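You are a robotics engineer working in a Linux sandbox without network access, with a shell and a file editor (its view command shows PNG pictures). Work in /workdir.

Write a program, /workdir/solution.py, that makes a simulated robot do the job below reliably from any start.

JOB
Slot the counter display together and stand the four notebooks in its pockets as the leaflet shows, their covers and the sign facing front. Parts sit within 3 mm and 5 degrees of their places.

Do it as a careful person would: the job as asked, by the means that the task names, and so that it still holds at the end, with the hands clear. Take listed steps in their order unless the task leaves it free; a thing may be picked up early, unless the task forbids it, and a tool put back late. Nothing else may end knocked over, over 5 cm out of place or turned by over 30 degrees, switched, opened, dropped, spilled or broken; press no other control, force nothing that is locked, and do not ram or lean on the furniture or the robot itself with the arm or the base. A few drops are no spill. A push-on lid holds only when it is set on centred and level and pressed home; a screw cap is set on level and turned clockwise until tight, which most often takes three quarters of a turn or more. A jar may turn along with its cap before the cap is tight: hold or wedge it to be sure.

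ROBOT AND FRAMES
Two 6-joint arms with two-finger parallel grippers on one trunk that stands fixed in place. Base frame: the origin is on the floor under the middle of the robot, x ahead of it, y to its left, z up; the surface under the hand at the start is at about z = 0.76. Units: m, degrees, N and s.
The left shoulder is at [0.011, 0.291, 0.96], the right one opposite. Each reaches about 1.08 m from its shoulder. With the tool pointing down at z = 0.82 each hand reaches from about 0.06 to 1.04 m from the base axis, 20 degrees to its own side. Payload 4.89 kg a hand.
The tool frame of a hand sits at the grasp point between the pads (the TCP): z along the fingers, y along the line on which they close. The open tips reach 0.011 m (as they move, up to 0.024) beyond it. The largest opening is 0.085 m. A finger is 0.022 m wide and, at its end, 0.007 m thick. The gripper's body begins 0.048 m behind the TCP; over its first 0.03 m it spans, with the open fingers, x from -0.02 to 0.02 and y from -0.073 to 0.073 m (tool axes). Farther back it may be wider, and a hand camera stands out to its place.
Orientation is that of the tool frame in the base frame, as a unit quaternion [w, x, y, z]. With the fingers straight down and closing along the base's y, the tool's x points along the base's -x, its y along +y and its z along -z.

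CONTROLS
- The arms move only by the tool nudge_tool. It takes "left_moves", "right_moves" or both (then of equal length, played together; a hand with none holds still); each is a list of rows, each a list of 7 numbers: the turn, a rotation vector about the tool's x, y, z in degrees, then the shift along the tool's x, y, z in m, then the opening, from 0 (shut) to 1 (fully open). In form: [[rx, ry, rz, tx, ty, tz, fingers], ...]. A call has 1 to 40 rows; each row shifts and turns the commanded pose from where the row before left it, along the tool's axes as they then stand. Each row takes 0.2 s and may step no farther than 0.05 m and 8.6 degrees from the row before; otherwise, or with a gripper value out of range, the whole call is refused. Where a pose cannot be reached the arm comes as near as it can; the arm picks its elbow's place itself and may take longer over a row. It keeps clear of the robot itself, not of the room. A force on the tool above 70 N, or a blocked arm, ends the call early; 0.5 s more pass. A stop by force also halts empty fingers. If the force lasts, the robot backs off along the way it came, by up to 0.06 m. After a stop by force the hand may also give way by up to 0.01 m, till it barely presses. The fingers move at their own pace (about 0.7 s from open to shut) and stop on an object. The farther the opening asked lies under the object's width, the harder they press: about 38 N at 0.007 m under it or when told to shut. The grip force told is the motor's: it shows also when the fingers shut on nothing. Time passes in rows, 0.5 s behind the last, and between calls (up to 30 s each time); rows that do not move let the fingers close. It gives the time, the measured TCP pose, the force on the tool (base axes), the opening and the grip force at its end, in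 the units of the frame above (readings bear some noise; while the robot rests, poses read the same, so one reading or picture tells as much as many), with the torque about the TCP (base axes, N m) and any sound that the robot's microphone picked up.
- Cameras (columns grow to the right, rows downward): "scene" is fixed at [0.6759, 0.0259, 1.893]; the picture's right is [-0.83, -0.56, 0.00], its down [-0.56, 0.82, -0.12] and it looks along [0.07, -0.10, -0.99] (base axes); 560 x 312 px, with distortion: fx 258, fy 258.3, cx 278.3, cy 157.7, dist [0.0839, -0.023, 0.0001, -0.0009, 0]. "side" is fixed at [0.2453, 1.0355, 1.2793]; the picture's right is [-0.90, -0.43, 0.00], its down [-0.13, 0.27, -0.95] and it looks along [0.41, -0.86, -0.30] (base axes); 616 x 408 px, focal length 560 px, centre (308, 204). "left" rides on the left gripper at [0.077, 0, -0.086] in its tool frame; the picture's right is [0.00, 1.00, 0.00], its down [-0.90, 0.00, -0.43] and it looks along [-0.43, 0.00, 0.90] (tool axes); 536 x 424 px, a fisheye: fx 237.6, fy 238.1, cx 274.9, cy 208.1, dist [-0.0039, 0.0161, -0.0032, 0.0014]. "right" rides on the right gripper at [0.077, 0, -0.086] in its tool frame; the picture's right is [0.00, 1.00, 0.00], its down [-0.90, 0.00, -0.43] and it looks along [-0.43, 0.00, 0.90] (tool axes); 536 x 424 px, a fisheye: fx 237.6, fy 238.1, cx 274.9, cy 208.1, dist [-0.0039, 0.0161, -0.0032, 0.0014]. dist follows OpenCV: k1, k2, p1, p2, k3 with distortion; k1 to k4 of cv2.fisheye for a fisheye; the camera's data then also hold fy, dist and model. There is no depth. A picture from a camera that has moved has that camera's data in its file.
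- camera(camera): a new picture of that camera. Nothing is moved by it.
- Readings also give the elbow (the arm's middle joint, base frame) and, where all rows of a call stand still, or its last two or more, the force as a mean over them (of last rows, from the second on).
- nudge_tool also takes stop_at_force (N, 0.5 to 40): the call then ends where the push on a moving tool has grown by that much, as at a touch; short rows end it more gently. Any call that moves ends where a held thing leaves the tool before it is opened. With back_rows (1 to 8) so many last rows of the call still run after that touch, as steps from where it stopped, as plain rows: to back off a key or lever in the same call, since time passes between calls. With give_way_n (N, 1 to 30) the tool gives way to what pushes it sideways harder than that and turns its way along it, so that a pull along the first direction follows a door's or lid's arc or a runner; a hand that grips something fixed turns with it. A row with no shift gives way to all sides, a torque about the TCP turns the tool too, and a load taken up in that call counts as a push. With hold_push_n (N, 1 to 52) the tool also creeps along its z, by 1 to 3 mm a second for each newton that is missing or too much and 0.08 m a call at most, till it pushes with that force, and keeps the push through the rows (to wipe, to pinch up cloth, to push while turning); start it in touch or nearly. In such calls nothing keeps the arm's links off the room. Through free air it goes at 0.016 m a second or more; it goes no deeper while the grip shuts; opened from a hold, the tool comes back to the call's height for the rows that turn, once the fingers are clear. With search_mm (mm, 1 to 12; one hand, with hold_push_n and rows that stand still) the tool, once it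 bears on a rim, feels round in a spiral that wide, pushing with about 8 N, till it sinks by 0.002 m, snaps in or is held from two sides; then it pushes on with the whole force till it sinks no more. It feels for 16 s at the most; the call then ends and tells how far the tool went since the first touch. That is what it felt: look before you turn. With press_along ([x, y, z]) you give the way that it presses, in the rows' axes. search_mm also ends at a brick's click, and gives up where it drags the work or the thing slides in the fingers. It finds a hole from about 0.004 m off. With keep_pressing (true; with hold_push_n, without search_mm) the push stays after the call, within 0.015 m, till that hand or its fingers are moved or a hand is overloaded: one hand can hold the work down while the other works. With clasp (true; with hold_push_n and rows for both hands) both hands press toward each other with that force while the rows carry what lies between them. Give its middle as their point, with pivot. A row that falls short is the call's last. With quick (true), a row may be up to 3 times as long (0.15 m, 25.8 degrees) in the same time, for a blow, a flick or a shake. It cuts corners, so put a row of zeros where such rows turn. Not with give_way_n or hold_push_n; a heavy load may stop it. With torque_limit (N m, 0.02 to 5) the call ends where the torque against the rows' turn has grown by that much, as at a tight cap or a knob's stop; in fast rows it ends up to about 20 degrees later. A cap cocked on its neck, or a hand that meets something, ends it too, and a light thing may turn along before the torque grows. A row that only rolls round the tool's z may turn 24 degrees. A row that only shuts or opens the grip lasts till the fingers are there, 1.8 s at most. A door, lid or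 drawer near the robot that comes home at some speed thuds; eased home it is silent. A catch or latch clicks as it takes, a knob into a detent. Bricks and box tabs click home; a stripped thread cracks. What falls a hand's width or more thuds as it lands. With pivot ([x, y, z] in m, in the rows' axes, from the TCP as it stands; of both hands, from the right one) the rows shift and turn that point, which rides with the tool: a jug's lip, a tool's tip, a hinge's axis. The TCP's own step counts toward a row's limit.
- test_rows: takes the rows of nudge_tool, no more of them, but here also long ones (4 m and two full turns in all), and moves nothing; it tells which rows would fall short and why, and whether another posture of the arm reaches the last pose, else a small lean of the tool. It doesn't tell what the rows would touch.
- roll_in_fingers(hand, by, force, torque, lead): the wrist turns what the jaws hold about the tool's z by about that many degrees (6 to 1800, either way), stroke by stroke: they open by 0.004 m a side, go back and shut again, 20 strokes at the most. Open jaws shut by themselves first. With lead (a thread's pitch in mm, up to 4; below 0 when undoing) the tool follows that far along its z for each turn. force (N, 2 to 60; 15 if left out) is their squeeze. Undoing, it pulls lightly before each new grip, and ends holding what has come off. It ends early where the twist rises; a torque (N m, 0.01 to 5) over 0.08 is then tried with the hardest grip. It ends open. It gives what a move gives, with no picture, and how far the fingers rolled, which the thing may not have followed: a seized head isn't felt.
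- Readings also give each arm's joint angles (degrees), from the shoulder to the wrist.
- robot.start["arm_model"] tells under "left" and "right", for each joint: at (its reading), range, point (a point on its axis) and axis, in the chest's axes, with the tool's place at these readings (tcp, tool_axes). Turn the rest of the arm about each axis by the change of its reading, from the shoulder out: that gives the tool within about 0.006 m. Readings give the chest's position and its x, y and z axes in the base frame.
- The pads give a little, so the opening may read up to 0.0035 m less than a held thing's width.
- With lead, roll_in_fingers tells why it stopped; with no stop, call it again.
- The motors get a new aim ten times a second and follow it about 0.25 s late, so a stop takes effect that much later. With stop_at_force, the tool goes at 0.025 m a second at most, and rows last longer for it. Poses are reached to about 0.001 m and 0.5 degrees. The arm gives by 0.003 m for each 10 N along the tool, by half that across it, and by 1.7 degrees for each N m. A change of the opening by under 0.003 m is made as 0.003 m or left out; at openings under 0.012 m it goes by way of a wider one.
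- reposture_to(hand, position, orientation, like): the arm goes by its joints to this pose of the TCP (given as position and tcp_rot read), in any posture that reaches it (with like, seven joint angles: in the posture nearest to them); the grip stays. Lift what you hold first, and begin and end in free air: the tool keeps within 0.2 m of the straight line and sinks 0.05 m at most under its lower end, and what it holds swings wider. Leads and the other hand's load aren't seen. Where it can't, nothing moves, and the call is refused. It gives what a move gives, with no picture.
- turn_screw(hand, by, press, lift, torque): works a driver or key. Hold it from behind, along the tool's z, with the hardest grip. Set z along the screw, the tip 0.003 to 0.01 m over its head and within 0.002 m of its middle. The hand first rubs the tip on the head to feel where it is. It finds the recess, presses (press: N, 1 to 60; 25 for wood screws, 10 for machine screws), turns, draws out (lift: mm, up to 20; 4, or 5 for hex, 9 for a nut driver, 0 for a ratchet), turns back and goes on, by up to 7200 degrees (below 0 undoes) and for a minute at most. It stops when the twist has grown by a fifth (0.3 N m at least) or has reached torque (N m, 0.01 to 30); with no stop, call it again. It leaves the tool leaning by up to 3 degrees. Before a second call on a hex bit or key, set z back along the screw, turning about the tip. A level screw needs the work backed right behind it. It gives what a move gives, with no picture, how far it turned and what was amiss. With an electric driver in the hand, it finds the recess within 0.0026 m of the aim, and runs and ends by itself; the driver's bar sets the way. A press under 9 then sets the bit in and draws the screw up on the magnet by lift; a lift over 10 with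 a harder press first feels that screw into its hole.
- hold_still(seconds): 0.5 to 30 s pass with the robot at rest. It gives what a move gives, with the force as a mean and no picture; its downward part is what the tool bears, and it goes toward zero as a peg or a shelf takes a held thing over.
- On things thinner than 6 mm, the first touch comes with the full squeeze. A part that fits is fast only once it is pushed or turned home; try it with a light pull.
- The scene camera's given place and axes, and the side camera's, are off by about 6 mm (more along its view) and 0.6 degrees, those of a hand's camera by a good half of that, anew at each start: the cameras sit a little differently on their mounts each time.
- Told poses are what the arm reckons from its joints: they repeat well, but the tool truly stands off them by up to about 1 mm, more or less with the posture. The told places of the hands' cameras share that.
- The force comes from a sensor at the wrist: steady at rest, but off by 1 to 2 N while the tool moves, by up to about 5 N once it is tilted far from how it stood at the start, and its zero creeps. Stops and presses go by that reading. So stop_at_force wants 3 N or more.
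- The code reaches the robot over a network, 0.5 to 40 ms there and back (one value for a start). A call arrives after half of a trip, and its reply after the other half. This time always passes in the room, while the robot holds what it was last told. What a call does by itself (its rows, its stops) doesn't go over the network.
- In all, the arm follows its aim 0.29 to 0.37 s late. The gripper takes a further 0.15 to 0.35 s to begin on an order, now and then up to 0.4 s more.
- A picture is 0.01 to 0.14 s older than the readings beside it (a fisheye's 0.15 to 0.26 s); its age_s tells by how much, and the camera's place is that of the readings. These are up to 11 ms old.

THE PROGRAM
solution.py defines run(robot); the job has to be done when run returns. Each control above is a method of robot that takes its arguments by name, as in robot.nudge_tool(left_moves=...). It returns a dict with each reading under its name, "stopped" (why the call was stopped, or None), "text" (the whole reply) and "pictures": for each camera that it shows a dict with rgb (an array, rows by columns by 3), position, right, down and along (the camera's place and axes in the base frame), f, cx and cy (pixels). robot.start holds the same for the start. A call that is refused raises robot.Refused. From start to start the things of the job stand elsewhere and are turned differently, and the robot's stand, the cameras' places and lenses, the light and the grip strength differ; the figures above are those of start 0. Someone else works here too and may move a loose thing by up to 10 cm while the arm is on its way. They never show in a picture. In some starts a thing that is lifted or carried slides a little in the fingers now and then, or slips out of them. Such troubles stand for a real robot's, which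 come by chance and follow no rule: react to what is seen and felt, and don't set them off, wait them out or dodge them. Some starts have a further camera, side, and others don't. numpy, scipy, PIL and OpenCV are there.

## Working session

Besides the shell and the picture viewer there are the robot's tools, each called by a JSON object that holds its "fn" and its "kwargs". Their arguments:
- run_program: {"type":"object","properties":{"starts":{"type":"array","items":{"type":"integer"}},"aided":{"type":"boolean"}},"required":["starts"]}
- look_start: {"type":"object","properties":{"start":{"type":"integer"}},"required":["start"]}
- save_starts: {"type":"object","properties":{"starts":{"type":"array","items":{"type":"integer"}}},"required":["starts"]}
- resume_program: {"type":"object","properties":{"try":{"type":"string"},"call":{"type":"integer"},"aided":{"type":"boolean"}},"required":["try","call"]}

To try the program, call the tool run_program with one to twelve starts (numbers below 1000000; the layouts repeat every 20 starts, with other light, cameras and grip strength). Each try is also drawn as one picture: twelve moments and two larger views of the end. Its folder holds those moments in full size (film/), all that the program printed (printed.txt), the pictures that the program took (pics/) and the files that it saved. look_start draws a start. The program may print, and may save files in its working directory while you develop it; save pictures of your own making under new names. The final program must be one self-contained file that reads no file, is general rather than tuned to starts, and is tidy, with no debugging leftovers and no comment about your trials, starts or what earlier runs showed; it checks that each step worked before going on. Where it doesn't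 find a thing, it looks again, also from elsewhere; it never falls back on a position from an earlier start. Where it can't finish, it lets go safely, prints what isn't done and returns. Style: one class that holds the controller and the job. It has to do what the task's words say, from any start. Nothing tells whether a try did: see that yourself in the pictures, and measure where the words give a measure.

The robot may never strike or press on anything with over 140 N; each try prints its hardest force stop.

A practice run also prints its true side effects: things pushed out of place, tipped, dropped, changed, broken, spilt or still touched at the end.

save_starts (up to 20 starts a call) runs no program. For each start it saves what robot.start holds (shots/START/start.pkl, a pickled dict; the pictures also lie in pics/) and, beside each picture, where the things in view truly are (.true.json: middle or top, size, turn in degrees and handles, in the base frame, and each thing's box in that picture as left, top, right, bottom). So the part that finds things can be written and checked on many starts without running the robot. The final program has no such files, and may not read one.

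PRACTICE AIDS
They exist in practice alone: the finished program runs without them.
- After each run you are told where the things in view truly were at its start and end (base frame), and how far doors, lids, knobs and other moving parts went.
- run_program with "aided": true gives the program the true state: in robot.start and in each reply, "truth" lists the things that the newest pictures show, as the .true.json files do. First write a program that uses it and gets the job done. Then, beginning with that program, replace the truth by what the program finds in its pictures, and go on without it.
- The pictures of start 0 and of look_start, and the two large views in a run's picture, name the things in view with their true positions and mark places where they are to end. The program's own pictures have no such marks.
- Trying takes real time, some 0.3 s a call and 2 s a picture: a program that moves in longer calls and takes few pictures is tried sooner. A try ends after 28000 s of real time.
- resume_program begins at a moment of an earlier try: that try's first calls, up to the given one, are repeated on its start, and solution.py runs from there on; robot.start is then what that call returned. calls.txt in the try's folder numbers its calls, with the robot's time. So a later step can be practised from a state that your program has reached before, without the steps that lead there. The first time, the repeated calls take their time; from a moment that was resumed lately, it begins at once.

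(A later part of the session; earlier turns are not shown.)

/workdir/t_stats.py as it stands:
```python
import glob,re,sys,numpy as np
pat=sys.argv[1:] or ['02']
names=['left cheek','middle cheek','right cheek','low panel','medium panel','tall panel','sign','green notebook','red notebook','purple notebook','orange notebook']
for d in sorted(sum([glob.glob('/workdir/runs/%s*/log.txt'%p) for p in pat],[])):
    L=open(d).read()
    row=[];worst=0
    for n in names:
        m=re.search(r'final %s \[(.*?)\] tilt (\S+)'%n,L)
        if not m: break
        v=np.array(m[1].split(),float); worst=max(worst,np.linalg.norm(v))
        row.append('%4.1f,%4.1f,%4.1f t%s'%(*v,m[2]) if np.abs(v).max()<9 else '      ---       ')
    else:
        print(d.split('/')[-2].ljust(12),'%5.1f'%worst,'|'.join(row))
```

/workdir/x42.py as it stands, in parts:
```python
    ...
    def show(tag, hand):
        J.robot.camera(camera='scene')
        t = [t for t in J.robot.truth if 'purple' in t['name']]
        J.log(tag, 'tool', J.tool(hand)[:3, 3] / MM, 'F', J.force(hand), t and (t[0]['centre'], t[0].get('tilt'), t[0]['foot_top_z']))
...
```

{"fn": "run_program", "kwargs": {"starts": [130,135,136,149,300,301,302,303], "aided": true}}

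```text
start 130: the program ran to its end; ended at 1206 s after 460 calls; force stops 0; side effects: none; picture: runs/080_start130/film.png
truly, at the start (base frame, m): plywood cheek middle [0.709, -0.16, 0.816], turned -75.0 degrees; plywood cheek middle [0.719, -0.198, 0.816], turned -75.0 degrees; plywood cheek middle [0.73, -0.237, 0.816], turned -75.0 degrees; low cross panel middle [0.703, 0.303, 0.795], turned -61.0 degrees; medium cross panel middle [0.747, 0.327, 0.808], turned -61.0 degrees; tall cross panel middle [0.79, 0.352, 0.82], turned -61.0 degrees; display sign middle [0.831, 0.375, 0.881], turned -61.0 degrees; green display notebook middle [0.695, -0.389, 0.841], turned -80.0 degrees; purple display notebook middle [0.744, -0.38, 0.841], turned -80.0 degrees; red display notebook middle [0.793, -0.372, 0.841], turned -80.0 degrees; orange display notebook middle [0.842, -0.363, 0.841], turned -80.0 degrees; cheek holder middle [0.719, -0.198, 0.773], turned -75.0 degrees; notebook holder middle [0.768, -0.376, 0.781], turned -80.0 degrees; display base middle [0.8, 0.02, 0.785], turned -90.0 degrees; panel holder middle [0.769, 0.34, 0.775], turned -61.0 degrees
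truly, at the end (base frame, m): plywood cheek middle [0.8, 0.121, 0.812], turned -90.0 degrees; plywood cheek middle [0.8, 0.018, 0.812], turned -90.0 degrees; plywood cheek middle [0.8, -0.085, 0.812], turned -90.0 degrees; low cross panel middle [0.768, 0.018, 0.808], turned -90.0 degrees; medium cross panel middle [0.785, 0.018, 0.82], turned -90.0 degrees; tall cross panel middle [0.8, 0.018, 0.833], turned -90.0 degrees; display sign middle [0.83, 0.018, 0.893], turned -90.0 degrees; green display notebook middle [0.776, -0.033, 0.853], turned -90.0 degrees; purple display notebook middle [0.792, -0.033, 0.883], turned -90.0 degrees; red display notebook middle [0.775, 0.069, 0.853], turned -90.0 degrees; orange display notebook middle [0.792, 0.069, 0.883], turned -90.0 degrees
The display is complete.

start 135: the program ran to its end; ended at 1262 s after 484 calls; force stops 0; side effects: none; picture: runs/080_start135/film.png
truly, at the start (base frame, m): plywood cheek middle [0.692, -0.181, 0.816], turned -84.0 degrees; plywood cheek middle [0.696, -0.221, 0.816], turned -84.0 degrees; plywood cheek middle [0.701, -0.261, 0.816], turned -84.0 degrees; low cross panel middle [0.628, 0.328, 0.795], turned -106.0 degrees; medium cross panel middle [0.676, 0.314, 0.808], turned -106.0 degrees; tall cross panel middle [0.725, 0.3, 0.82], turned -106.0 degrees; display sign middle [0.77, 0.288, 0.881], turned -106.0 degrees; green display notebook middle [0.587, -0.394, 0.841], turned -84.0 degrees; purple display notebook middle [0.637, -0.389, 0.841], turned -84.0 degrees; red display notebook middle [0.687, -0.384, 0.841], turned -84.0 degrees; orange display notebook middle [0.737, -0.379, 0.841], turned -84.0 degrees; notebook holder middle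 [0.662, -0.386, 0.781], turned -84.0 degrees; cheek holder middle [0.696, -0.221, 0.773], turned -84.0 degrees; panel holder middle [0.701, 0.307, 0.775], turned -106.0 degrees
truly, at the end (base frame, m): plywood cheek middle [0.75, 0.121, 0.812], turned -90.0 degrees; plywood cheek middle [0.75, 0.018, 0.812], turned -90.0 degrees; plywood cheek middle [0.75, -0.085, 0.812], turned -90.0 degrees; low cross panel middle [0.718, 0.019, 0.808], turned -90.0 degrees; medium cross panel middle [0.734, 0.018, 0.82], turned -90.0 degrees; tall cross panel middle [0.75, 0.018, 0.833], turned -90.0 degrees; display sign middle [0.78, 0.018, 0.893], turned -90.0 degrees; green display notebook middle [0.726, -0.032, 0.853], turned -90.0 degrees; purple display notebook middle [0.743, -0.033, 0.883], turned -90.0 degrees; red display notebook middle [0.725, 0.07, 0.853], turned -90.0 degrees; orange display notebook middle [0.742, 0.07, 0.883], turned -90.0 degrees; notebook holder middle [0.662, -0.386, 0.781], turned -84.0 degrees; panel holder middle [0.701, 0.307, 0.775], turned -106.0 degrees; cheek holder middle [0.696, -0.222, 0.773], turned -84.0 degrees
The display is complete.

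start 136: the program ran to its end; ended at 1376 s after 495 calls; force stops 0; side effects: none; picture: runs/080_start136/film.png
truly, at the start (base frame, m): plywood cheek middle [0.871, -0.111, 0.816], turned -67.0 degrees; plywood cheek middle [0.887, -0.148, 0.816], turned -67.0 degrees; plywood cheek middle [0.903, -0.185, 0.816], turned -67.0 degrees; low cross panel middle [0.75, 0.339, 0.795], turned -81.0 degrees; medium cross panel middle [0.8, 0.347, 0.808], turned -81.0 degrees; tall cross panel middle [0.849, 0.355, 0.82], turned -81.0 degrees; display sign middle [0.895, 0.363, 0.881], turned -81.0 degrees; green display notebook middle [0.781, -0.328, 0.841], turned -83.0 degrees; purple display notebook middle [0.831, -0.322, 0.841], turned -83.0 degrees; red display notebook middle [0.88, -0.316, 0.841], turned -83.0 degrees; orange display notebook middle [0.93, -0.31, 0.841], turned -83.0 degrees; panel holder middle [0.824, 0.351, 0.775], turned -81.0 degrees; display base middle [0.85, 0.07, 0.785], turned -90.0 degrees; notebook holder middle [0.855, -0.319, 0.781], turned -83.0 degrees
truly, at the end (base frame, m): plywood cheek middle [0.85, 0.172, 0.812], turned -90.0 degrees; plywood cheek middle [0.85, 0.069, 0.812], turned -90.0 degrees; plywood cheek middle [0.85, -0.034, 0.812], turned -90.0 degrees; low cross panel middle [0.818, 0.07, 0.808], turned -90.0 degrees; medium cross panel middle [0.835, 0.069, 0.82], turned -90.0 degrees; tall cross panel middle [0.85, 0.069, 0.833], turned -90.0 degrees; display sign middle [0.88, 0.069, 0.893], turned -90.0 degrees; green display notebook middle [0.826, 0.018, 0.853], turned -90.0 degrees; purple display notebook middle [0.841, 0.019, 0.883], turned -90.0 degrees; red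 display notebook middle [0.826, 0.121, 0.853], turned -90.0 degrees; orange display notebook middle [0.841, 0.121, 0.883], turned -90.0 degrees
The display is complete.

start 149: the program ran to its end; ended at 1194 s after 459 calls; force stops 0; side effects: none; picture: runs/080_start149/film.png
truly, at the start (base frame, m): plywood cheek middle [0.8, -0.2, 0.816], turned -85.0 degrees; plywood cheek middle [0.803, -0.239, 0.816], turned -85.0 degrees; plywood cheek middle [0.806, -0.279, 0.816], turned -85.0 degrees; low cross panel middle [0.657, 0.229, 0.795], turned -56.0 degrees; medium cross panel middle [0.698, 0.257, 0.808], turned -56.0 degrees; tall cross panel middle [0.739, 0.285, 0.82], turned -56.0 degrees; display sign middle [0.778, 0.312, 0.881], turned -56.0 degrees; green display notebook middle [0.749, -0.399, 0.841], turned -88.0 degrees; purple display notebook middle [0.799, -0.397, 0.841], turned -88.0 degrees; red display notebook middle [0.848, -0.395, 0.841], turned -88.0 degrees; orange display notebook middle [0.898, -0.393, 0.841], turned -88.0 degrees; panel holder middle [0.719, 0.271, 0.775], turned -56.0 degrees; display base middle [0.75, -0.03, 0.785], turned -90.0 degrees; notebook holder middle [0.824, -0.396, 0.781], turned -88.0 degrees; cheek holder middle [0.803, -0.239, 0.773], turned -85.0 degrees
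truly, at the end (base frame, m): plywood cheek middle [0.751, 0.074, 0.812], turned -91.0 degrees; plywood cheek middle [0.75, -0.029, 0.812], turned -91.0 degrees; plywood cheek middle [0.749, -0.132, 0.812], turned -91.0 degrees; low cross panel middle [0.718, -0.028, 0.808], turned -90.0 degrees; medium cross panel middle [0.734, -0.028, 0.82], turned -90.0 degrees; tall cross panel middle [0.75, -0.029, 0.833], turned -90.0 degrees; display sign middle [0.78, -0.029, 0.893], turned -90.0 degrees; green display notebook middle [0.725, -0.08, 0.853], turned -91.0 degrees; purple display notebook middle [0.742, -0.079, 0.883], turned -90.0 degrees; red display notebook middle [0.726, 0.023, 0.853], turned -91.0 degrees; orange display notebook middle [0.743, 0.023, 0.883], turned -90.0 degrees; panel holder middle [0.719, 0.271, 0.775], turned -56.0 degrees
The display is complete.

start 300: the program ran to its end; ended at 1162 s after 429 calls; force stops 0; side effects: none; picture: runs/080_start300/film.png
truly, at the start (base frame, m): plywood cheek middle [0.843, -0.259, 0.816], turned -106.0 degrees; plywood cheek middle [0.832, -0.297, 0.816], turned -106.0 degrees; plywood cheek middle [0.82, -0.336, 0.816], turned -106.0 degrees; low cross panel middle [0.75, 0.201, 0.795], turned -62.0 degrees; medium cross panel middle [0.795, 0.224, 0.808], turned -62.0 degrees; tall cross panel middle [0.839, 0.247, 0.82], turned -62.0 degrees; display sign middle [0.881, 0.269, 0.881], turned -62.0 degrees; green display notebook middle [0.722, -0.474, 0.841], turned -103.0 degrees; purple display notebook middle [0.77, -0.485, 0.841], turned -103.0 degrees; red display notebook middle [0.819, -0.496, 0.841], turned -103.0 degrees; orange display notebook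 middle [0.868, -0.506, 0.841], turned -103.0 degrees; notebook holder middle [0.795, -0.49, 0.781], turned -103.0 degrees; cheek holder middle [0.832, -0.297, 0.773], turned -106.0 degrees; panel holder middle [0.817, 0.235, 0.775], turned -62.0 degrees; display base middle [0.85, -0.08, 0.785], turned -90.0 degrees
truly, at the end (base frame, m): plywood cheek middle [0.85, 0.022, 0.812], turned -90.0 degrees; plywood cheek middle [0.85, -0.081, 0.812], turned -90.0 degrees; plywood cheek middle [0.85, -0.184, 0.812], turned -90.0 degrees; low cross panel middle [0.818, -0.08, 0.808], turned -90.0 degrees; medium cross panel middle [0.834, -0.08, 0.82], turned -90.0 degrees; tall cross panel middle [0.85, -0.081, 0.833], turned -90.0 degrees; display sign middle [0.88, -0.081, 0.893], turned -90.0 degrees; green display notebook middle [0.827, -0.131, 0.853], turned -90.0 degrees; purple display notebook middle [0.841, -0.131, 0.883], turned -90.0 degrees; red display notebook middle [0.826, -0.029, 0.853], turned -90.0 degrees; orange display notebook middle [0.841, -0.029, 0.883], turned -90.0 degrees
The display is complete.

start 301: the program ran to its end; ended at 1231 s after 464 calls; force stops 0; side effects: none; picture: runs/080_start301/film.png
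truly, at the start (base frame, m): plywood cheek middle [0.716, -0.226, 0.816], turned -122.0 degrees; plywood cheek middle [0.695, -0.261, 0.816], turned -122.0 degrees; plywood cheek middle [0.674, -0.295, 0.816], turned -122.0 degrees; low cross panel middle [0.63, 0.297, 0.795], turned -91.0 degrees; medium cross panel middle [0.68, 0.296, 0.808], turned -91.0 degrees; tall cross panel middle [0.73, 0.295, 0.82], turned -91.0 degrees; display sign middle [0.777, 0.294, 0.881], turned -91.0 degrees; green display notebook middle [0.739, -0.404, 0.841], turned -107.0 degrees; purple display notebook middle [0.787, -0.419, 0.841], turned -107.0 degrees; red display notebook middle [0.834, -0.434, 0.841], turned -107.0 degrees; orange display notebook middle [0.882, -0.449, 0.841], turned -107.0 degrees; cheek holder middle [0.695, -0.261, 0.773], turned -122.0 degrees; notebook holder middle [0.811, -0.426, 0.781], turned -107.0 degrees; panel holder middle [0.705, 0.295, 0.775], turned -91.0 degrees; display base middle [0.75, -0.03, 0.785], turned -90.0 degrees
truly, at the end (base frame, m): plywood cheek middle [0.751, 0.074, 0.812], turned -90.0 degrees; plywood cheek middle [0.75, -0.029, 0.812], turned -90.0 degrees; plywood cheek middle [0.75, -0.132, 0.812], turned -90.0 degrees; low cross panel middle [0.718, -0.029, 0.808], turned -90.0 degrees; medium cross panel middle [0.734, -0.029, 0.82], turned -90.0 degrees; tall cross panel middle [0.75, -0.029, 0.833], turned -90.0 degrees; display sign middle [0.78, -0.029, 0.893], turned -90.0 degrees; green display notebook middle [0.726, -0.081, 0.853], turned -90.0 degrees; purple display notebook middle [0.741, -0.08, 0.883], turned -90.0 degrees; red display notebook middle [0.726, 0.022, 0.853], turned -90.0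 degrees; orange display notebook middle [0.742, 0.022, 0.883], turned -90.0 degrees; panel holder middle [0.705, 0.295, 0.775], turned -91.0 degrees; cheek holder middle [0.695, -0.261, 0.773], turned -122.0 degrees
The display is complete.

start 302: the program ran to its end; ended at 1226 s after 453 calls; force stops 0; side effects: none; picture: runs/080_start302/film.png
truly, at the start (base frame, m): plywood cheek middle [0.782, -0.276, 0.816], turned -127.0 degrees; plywood cheek middle [0.758, -0.308, 0.816], turned -127.0 degrees; plywood cheek middle [0.734, -0.34, 0.816], turned -127.0 degrees; low cross panel middle [0.717, 0.218, 0.795], turned -83.0 degrees; medium cross panel middle [0.767, 0.224, 0.808], turned -83.0 degrees; tall cross panel middle [0.816, 0.23, 0.82], turned -83.0 degrees; display sign middle [0.863, 0.235, 0.881], turned -83.0 degrees; green display notebook middle [0.662, -0.452, 0.841], turned -98.0 degrees; purple display notebook middle [0.712, -0.459, 0.841], turned -98.0 degrees; red display notebook middle [0.761, -0.466, 0.841], turned -98.0 degrees; orange display notebook middle [0.811, -0.472, 0.841], turned -98.0 degrees; panel holder middle [0.792, 0.227, 0.775], turned -83.0 degrees; notebook holder middle [0.737, -0.462, 0.781], turned -98.0 degrees; cheek holder middle [0.758, -0.308, 0.773], turned -127.0 degrees
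truly, at the end (base frame, m): plywood cheek middle [0.8, 0.022, 0.812], turned -90.0 degrees; plywood cheek middle [0.8, -0.081, 0.812], turned -90.0 degrees; plywood cheek middle [0.8, -0.184, 0.812], turned -90.0 degrees; low cross panel middle [0.768, -0.08, 0.808], turned -90.0 degrees; medium cross panel middle [0.784, -0.08, 0.82], turned -90.0 degrees; tall cross panel middle [0.8, -0.081, 0.833], turned -90.0 degrees; display sign middle [0.83, -0.081, 0.893], turned -90.0 degrees; green display notebook middle [0.776, -0.131, 0.853], turned -90.0 degrees; purple display notebook middle [0.792, -0.132, 0.883], turned -90.0 degrees; red display notebook middle [0.775, -0.029, 0.853], turned -90.0 degrees; orange display notebook middle [0.791, -0.028, 0.883], turned -90.0 degrees
The display is complete.

start 303: the program ran to its end; ended at 1231 s after 468 calls; force stops 0; side effects: none; picture: runs/080_start303/film.png
truly, at the start (base frame, m): plywood cheek middle [0.754, -0.147, 0.816], turned -91.0 degrees; plywood cheek middle [0.753, -0.187, 0.816], turned -91.0 degrees; plywood cheek middle [0.753, -0.227, 0.816], turned -91.0 degrees; low cross panel middle [0.574, 0.33, 0.795], turned -95.0 degrees; medium cross panel middle [0.624, 0.326, 0.808], turned -95.0 degrees; tall cross panel middle [0.674, 0.321, 0.82], turned -95.0 degrees; display sign middle [0.721, 0.316, 0.881], turned -95.0 degrees; green display notebook middle [0.773, -0.376, 0.841], turned -74.0 degrees; purple display notebook middle [0.821, -0.362, 0.841], turned -74.0 degrees; red display notebook middle [0.869, -0.348, 0.841], turned -74.0 degrees; orange display notebook middle [0.917, -0.334, 0.841], turned -74.0 degrees; cheek holder middle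 [0.753, -0.187, 0.773], turned -91.0 degrees; panel holder middle [0.649, 0.323, 0.775], turned -95.0 degrees; display base middle [0.75, 0.02, 0.785], turned -90.0 degrees; notebook holder middle [0.845, -0.355, 0.781], turned -74.0 degrees
truly, at the end (base frame, m): plywood cheek middle [0.75, 0.121, 0.812], turned -90.0 degrees; plywood cheek middle [0.75, 0.018, 0.812], turned -90.0 degrees; plywood cheek middle [0.75, -0.085, 0.812], turned -90.0 degrees; low cross panel middle [0.718, 0.018, 0.808], turned -90.0 degrees; medium cross panel middle [0.734, 0.018, 0.82], turned -90.0 degrees; tall cross panel middle [0.75, 0.018, 0.833], turned -90.0 degrees; display sign middle [0.78, 0.018, 0.893], turned -90.0 degrees; green display notebook middle [0.725, -0.033, 0.853], turned -90.0 degrees; purple display notebook middle [0.741, -0.033, 0.883], turned -91.0 degrees; red display notebook middle [0.725, 0.07, 0.853], turned -90.0 degrees; orange display notebook middle [0.742, 0.07, 0.883], turned -90.0 degrees; panel holder middle [0.649, 0.323, 0.775], turned -96.0 degrees
The display is complete.
```

```bash
cd /workdir && cp -r src src_080 && for r in runs/080_*; do echo == $r; grep -hE "!!!" $r/log.txt | cut -c1-200; done; python3 t_stats.py 079 080 2>&1 | tail -50
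```

```text
== runs/080_start130
[199  505s] !!! set_right medium panel [-1.  -2.5  1.9]
[203  509s] !!! set_right medium panel [-0.2 -2.1  2.6]
[207  513s] !!! set_right medium panel [-0.3 -4.9  3.2]
[388  999s] !!! get_past True
== runs/080_start135
[162  396s] !!! set_right low panel [ 0.2  1.2 -0.3]
[166  400s] !!! set_right low panel [ 0.4 -2.1  2.2]
[170  404s] !!! set_right low panel [ 0.1 -3.9  1.9]
[212  529s] !!! set_right medium panel [-0.8  1.5  0. ]
[216  533s] !!! set_right medium panel [-0.9  2.5 -1.5]
[220  538s] !!! set_right medium panel [ 0.1 -5.   3.4]
== runs/080_start136
[203  540s] !!! set_right medium panel [-0.6  1.9 -2.1]
[336  924s] !!! get_past True
[369 1004s] !!! get_past True
[372 1010s] !!! get_past True
== runs/080_start149
[203  504s] !!! set_right medium panel [-0.1  2.5 -0.4]
[207  508s] !!! set_right medium panel [-1.3 -3.  -1.1]
[211  513s] !!! set_right medium panel [-1.6 -1.3 -2.2]
[312  798s] !!! get_past True
== runs/080_start300
[326  870s] !!! get_past True
[357  946s] !!! get_past True
== runs/080_start301
[205  517s] !!! set_right medium panel [-0.2 -1.2  2.7]
[364  948s] !!! get_past True
== runs/080_start302
[296  797s] !!! get_past True
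== runs/080_start303
[172  407s] !!! set_right low panel [-0.4  2.1 -1.6]
[216  532s] !!! set_right medium panel [ 0.  -1.7 -0.3]
[318  828s] !!! get_past True
079_start107   1.7  0.0,-1.0, 0.0 t1| 0.0,-1.0, 0.0 t1| 0.0,-1.0, 0.0 t1| 0.0, 0.0, 0.5 t2| 0.0,-1.0,-0.0 t0| 0.0,-1.0, 0.5 t1| 0.0,-1.0, 0.5 t0|-0.8, 0.5, 0.0 t0| 0.2,-0.5, 0.0 t0|-0.8,-1.5, 0.0 t0| 0.2,-0.5, 0.0 t0
079_start111   1.1  0.0,-1.0, 0.0 t1| 0.0,-1.0, 0.0 t1| 0.0,-1.0, 0.0 t1| 0.0, 0.0, 0.5 t1| 0.0, 0.0,-0.0 t1| 0.0,-1.0, 0.5 t1| 0.0,-1.0, 0.5 t0| 0.2, 0.5, 0.0 t0| 0.2,-0.5, 0.0 t0| 0.2,-0.5, 0.0 t0| 0.2,-0.5, 0.0 t0
079_start112   1.8 -1.0,-1.0, 0.0 t1| 0.0,-1.0, 0.0 t1| 0.0,-1.0, 0.0 t1| 0.0, 0.0, 0.5 t2| 0.0,-1.0,-0.0 t1| 0.0,-1.0, 0.5 t1| 0.0,-1.0, 0.5 t0|-0.8,-0.5, 0.0 t0|-0.8,-0.5, 0.0 t0|-1.8, 0.5, 0.0 t0|-0.8,-0.5, 0.0 t0
079_start124   2.3  0.0,-1.0, 0.0 t2| 0.0,-1.0, 0.0 t1| 0.0,-1.0, 0.0 t1| 0.0, 0.0, 0.5 t1| 0.0, 0.0,-0.0 t0| 0.0,-1.0, 0.5 t1|-0.0,-1.0, 0.5 t0|-0.8,-1.5, 0.0 t0|-0.8,-0.5, 0.0 t0| 0.2,-0.5, 0.0 t0|-1.8,-1.5, 0.0 t0
079_start202   1.1  0.0,-1.0, 0.0 t1| 0.0,-1.0, 0.0 t1| 0.0,-1.0, 0.0 t1| 0.0, 0.0, 0.5 t2| 0.0,-1.0,-0.0 t2| 0.0,-1.0, 0.5 t1|-0.0,-1.0, 0.5 t0| 0.2,-0.5, 0.0 t0| 0.2,-0.5, 0.0 t0|-0.8, 0.5, 0.0 t1|-0.8,-0.5, 0.0 t0
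079_start203   1.1  0.2,-1.0, 0.0 t2| 0.0,-1.0, 0.0 t1|-0.2,-1.0, 0.0 t1|-0.0, 0.4, 0.5 t2|-0.0,-0.3,-0.0 t1| 0.0,-1.0, 0.5 t1| 0.0,-0.5, 0.5 t0|-0.8, 0.1, 0.0 t0| 0.3, 0.1, 0.0 t0| 0.1,-0.7, 0.0 t0| 0.3,-0.6, 0.0 t0
080_start130   1.7  0.0,-1.0, 0.0 t1| 0.0,-1.0, 0.0 t1| 0.0,-1.0, 0.0 t1| 0.0,-1.0, 0.5 t1| 1.0,-1.0,-0.0 t1| 0.0,-1.0, 0.5 t1|-0.0,-1.0, 0.5 t0| 0.2,-0.5, 0.0 t0|-0.8,-1.5, 0.0 t0| 0.2,-0.5, 0.0 t0| 0.2,-1.5, 0.0 t0
080_start135   1.3  0.0,-1.0, 0.0 t1| 0.0,-1.0, 0.0 t1| 0.0,-1.0, 0.0 t1| 0.0, 0.0, 0.5 t2| 0.0,-1.0,-0.0 t1| 0.0,-1.0, 0.5 t1| 0.0,-1.0, 0.5 t0| 0.2, 0.5, 0.0 t0|-0.8,-0.5, 0.0 t0| 1.2,-0.5, 0.0 t0| 0.2,-0.5, 0.0 t0
080_start136   1.4  0.0,-1.0, 0.0 t1| 0.0,-1.0, 0.0 t1| 0.0,-1.0, 0.0 t1| 0.0, 0.0, 0.5 t1| 1.0,-1.0,-0.0 t0| 0.0,-1.0, 0.5 t1| 0.0,-1.0, 0.5 t0| 0.2,-0.5, 0.0 t0| 0.2,-0.5, 0.0 t0|-0.8, 0.5, 0.0 t0|-0.8,-0.5, 0.0 t0
080_start149   1.4  1.0,-1.0, 0.0 t2| 0.0,-1.0, 0.0 t1|-1.0,-1.0, 0.0 t1| 0.0, 0.0, 0.5 t1| 0.0, 0.0,-0.0 t2| 0.0,-1.0, 0.5 t1| 0.0,-1.0, 0.5 t0|-0.8,-0.5, 0.0 t0| 0.2,-0.5, 0.0 t0| 0.2, 0.5, 0.0 t0| 1.2,-0.5, 0.0 t0
080_start300   1.3  0.0,-1.0, 0.0 t1| 0.0,-1.0, 0.0 t1| 0.0,-1.0, 0.0 t1| 0.0, 0.0, 0.5 t1| 0.0, 0.0,-0.0 t2| 0.0,-1.0, 0.5 t1| 0.0,-1.0, 0.5 t0| 1.2, 0.5, 0.0 t0| 0.2,-0.5, 0.0 t0|-0.8, 0.5, 0.0 t0|-0.8,-0.5, 0.0 t0
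080_start301   1.5  1.0,-1.0, 0.0 t2| 0.0,-1.0, 0.0 t1| 0.0,-1.0, 0.0 t1| 0.0,-1.0, 0.5 t1| 0.0,-1.0,-0.0 t1| 0.0,-1.0, 0.5 t1| 0.0,-1.0, 0.5 t0| 0.2,-1.5, 0.0 t0| 0.2,-1.5, 0.0 t0|-0.8,-0.5, 0.0 t0| 0.2,-1.5, 0.0 t0
080_start302   1.1  0.0,-1.0, 0.0 t2| 0.0,-1.0, 0.0 t1| 0.0,-1.0, 0.0 t1| 0.0, 0.0, 0.5 t2| 0.0, 0.0,-0.0 t1| 0.0,-1.0, 0.5 t0|-0.0,-1.0, 0.5 t0| 0.2, 0.5, 0.0 t0|-0.8,-0.5, 0.0 t0| 0.2,-0.5, 0.0 t0|-0.8, 0.5, 0.0 t0
080_start303   1.1  0.0,-1.0, 0.0 t1| 0.0,-1.0, 0.0 t1| 0.0,-1.0, 0.0 t1| 0.0,-1.0, 0.5 t1| 0.0,-1.0,-0.0 t1| 0.0,-1.0, 0.5 t1| 0.0,-1.0, 0.5 t0|-0.8,-0.5, 0.0 t0|-0.8,-0.5, 0.0 t0|-0.8,-0.5, 0.0 t0| 0.2,-0.5, 0.0 t0
```

View /workdir/runs/080_start303/film.png

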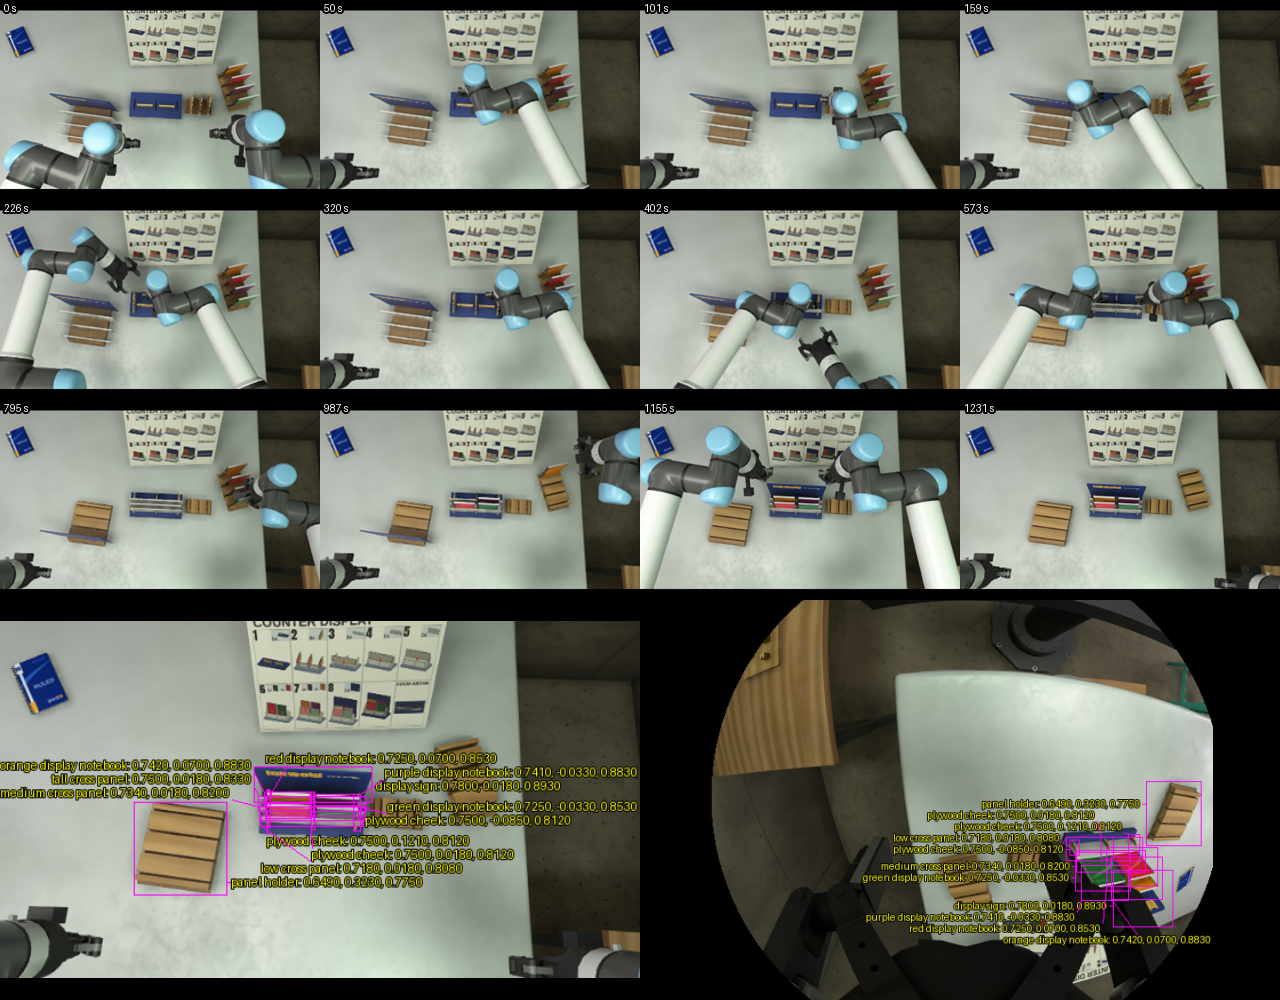

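```bash
cd /workdir && ls runs/080_start303/ | grep -v "pkl" ; ls runs/080_start303/film; ls runs/080_start303/pics | tail -5; python3 - <<'E'
from PIL import Image
import glob
fs=sorted(glob.glob('runs/080_start303/pics/*.png'))
ims=[Image.open(f).convert('RGB') for f in fs[-2:]]
W=sum(i.width for i in ims)
o=Image.new('RGB',(W,ims[0].height))
x=0
for i in ims: o.paste(i,(x,0)); x+=i.width
o=o.resize((int(o.width*1.5),int(o.height*1.5)),Image.LANCZOS)
o.save('v/show.png'); print(fs[-2:])
E
```

```text
calls.txt
film
film.png
log.txt
pics
printed.txt
solution.py
00_0s.png
01_50s.png
02_101s.png
03_159s.png
04_226s.png
05_320s.png
06_402s.png
07_573s.png
08_795s.png
09_987s.png
10_1155s.png
11_1231s.png
495_scene.png
519_right.json
519_right.png
521_scene.json
521_scene.png
['runs/080_start303/pics/519_right.png', 'runs/080_start303/pics/521_scene.png']
```

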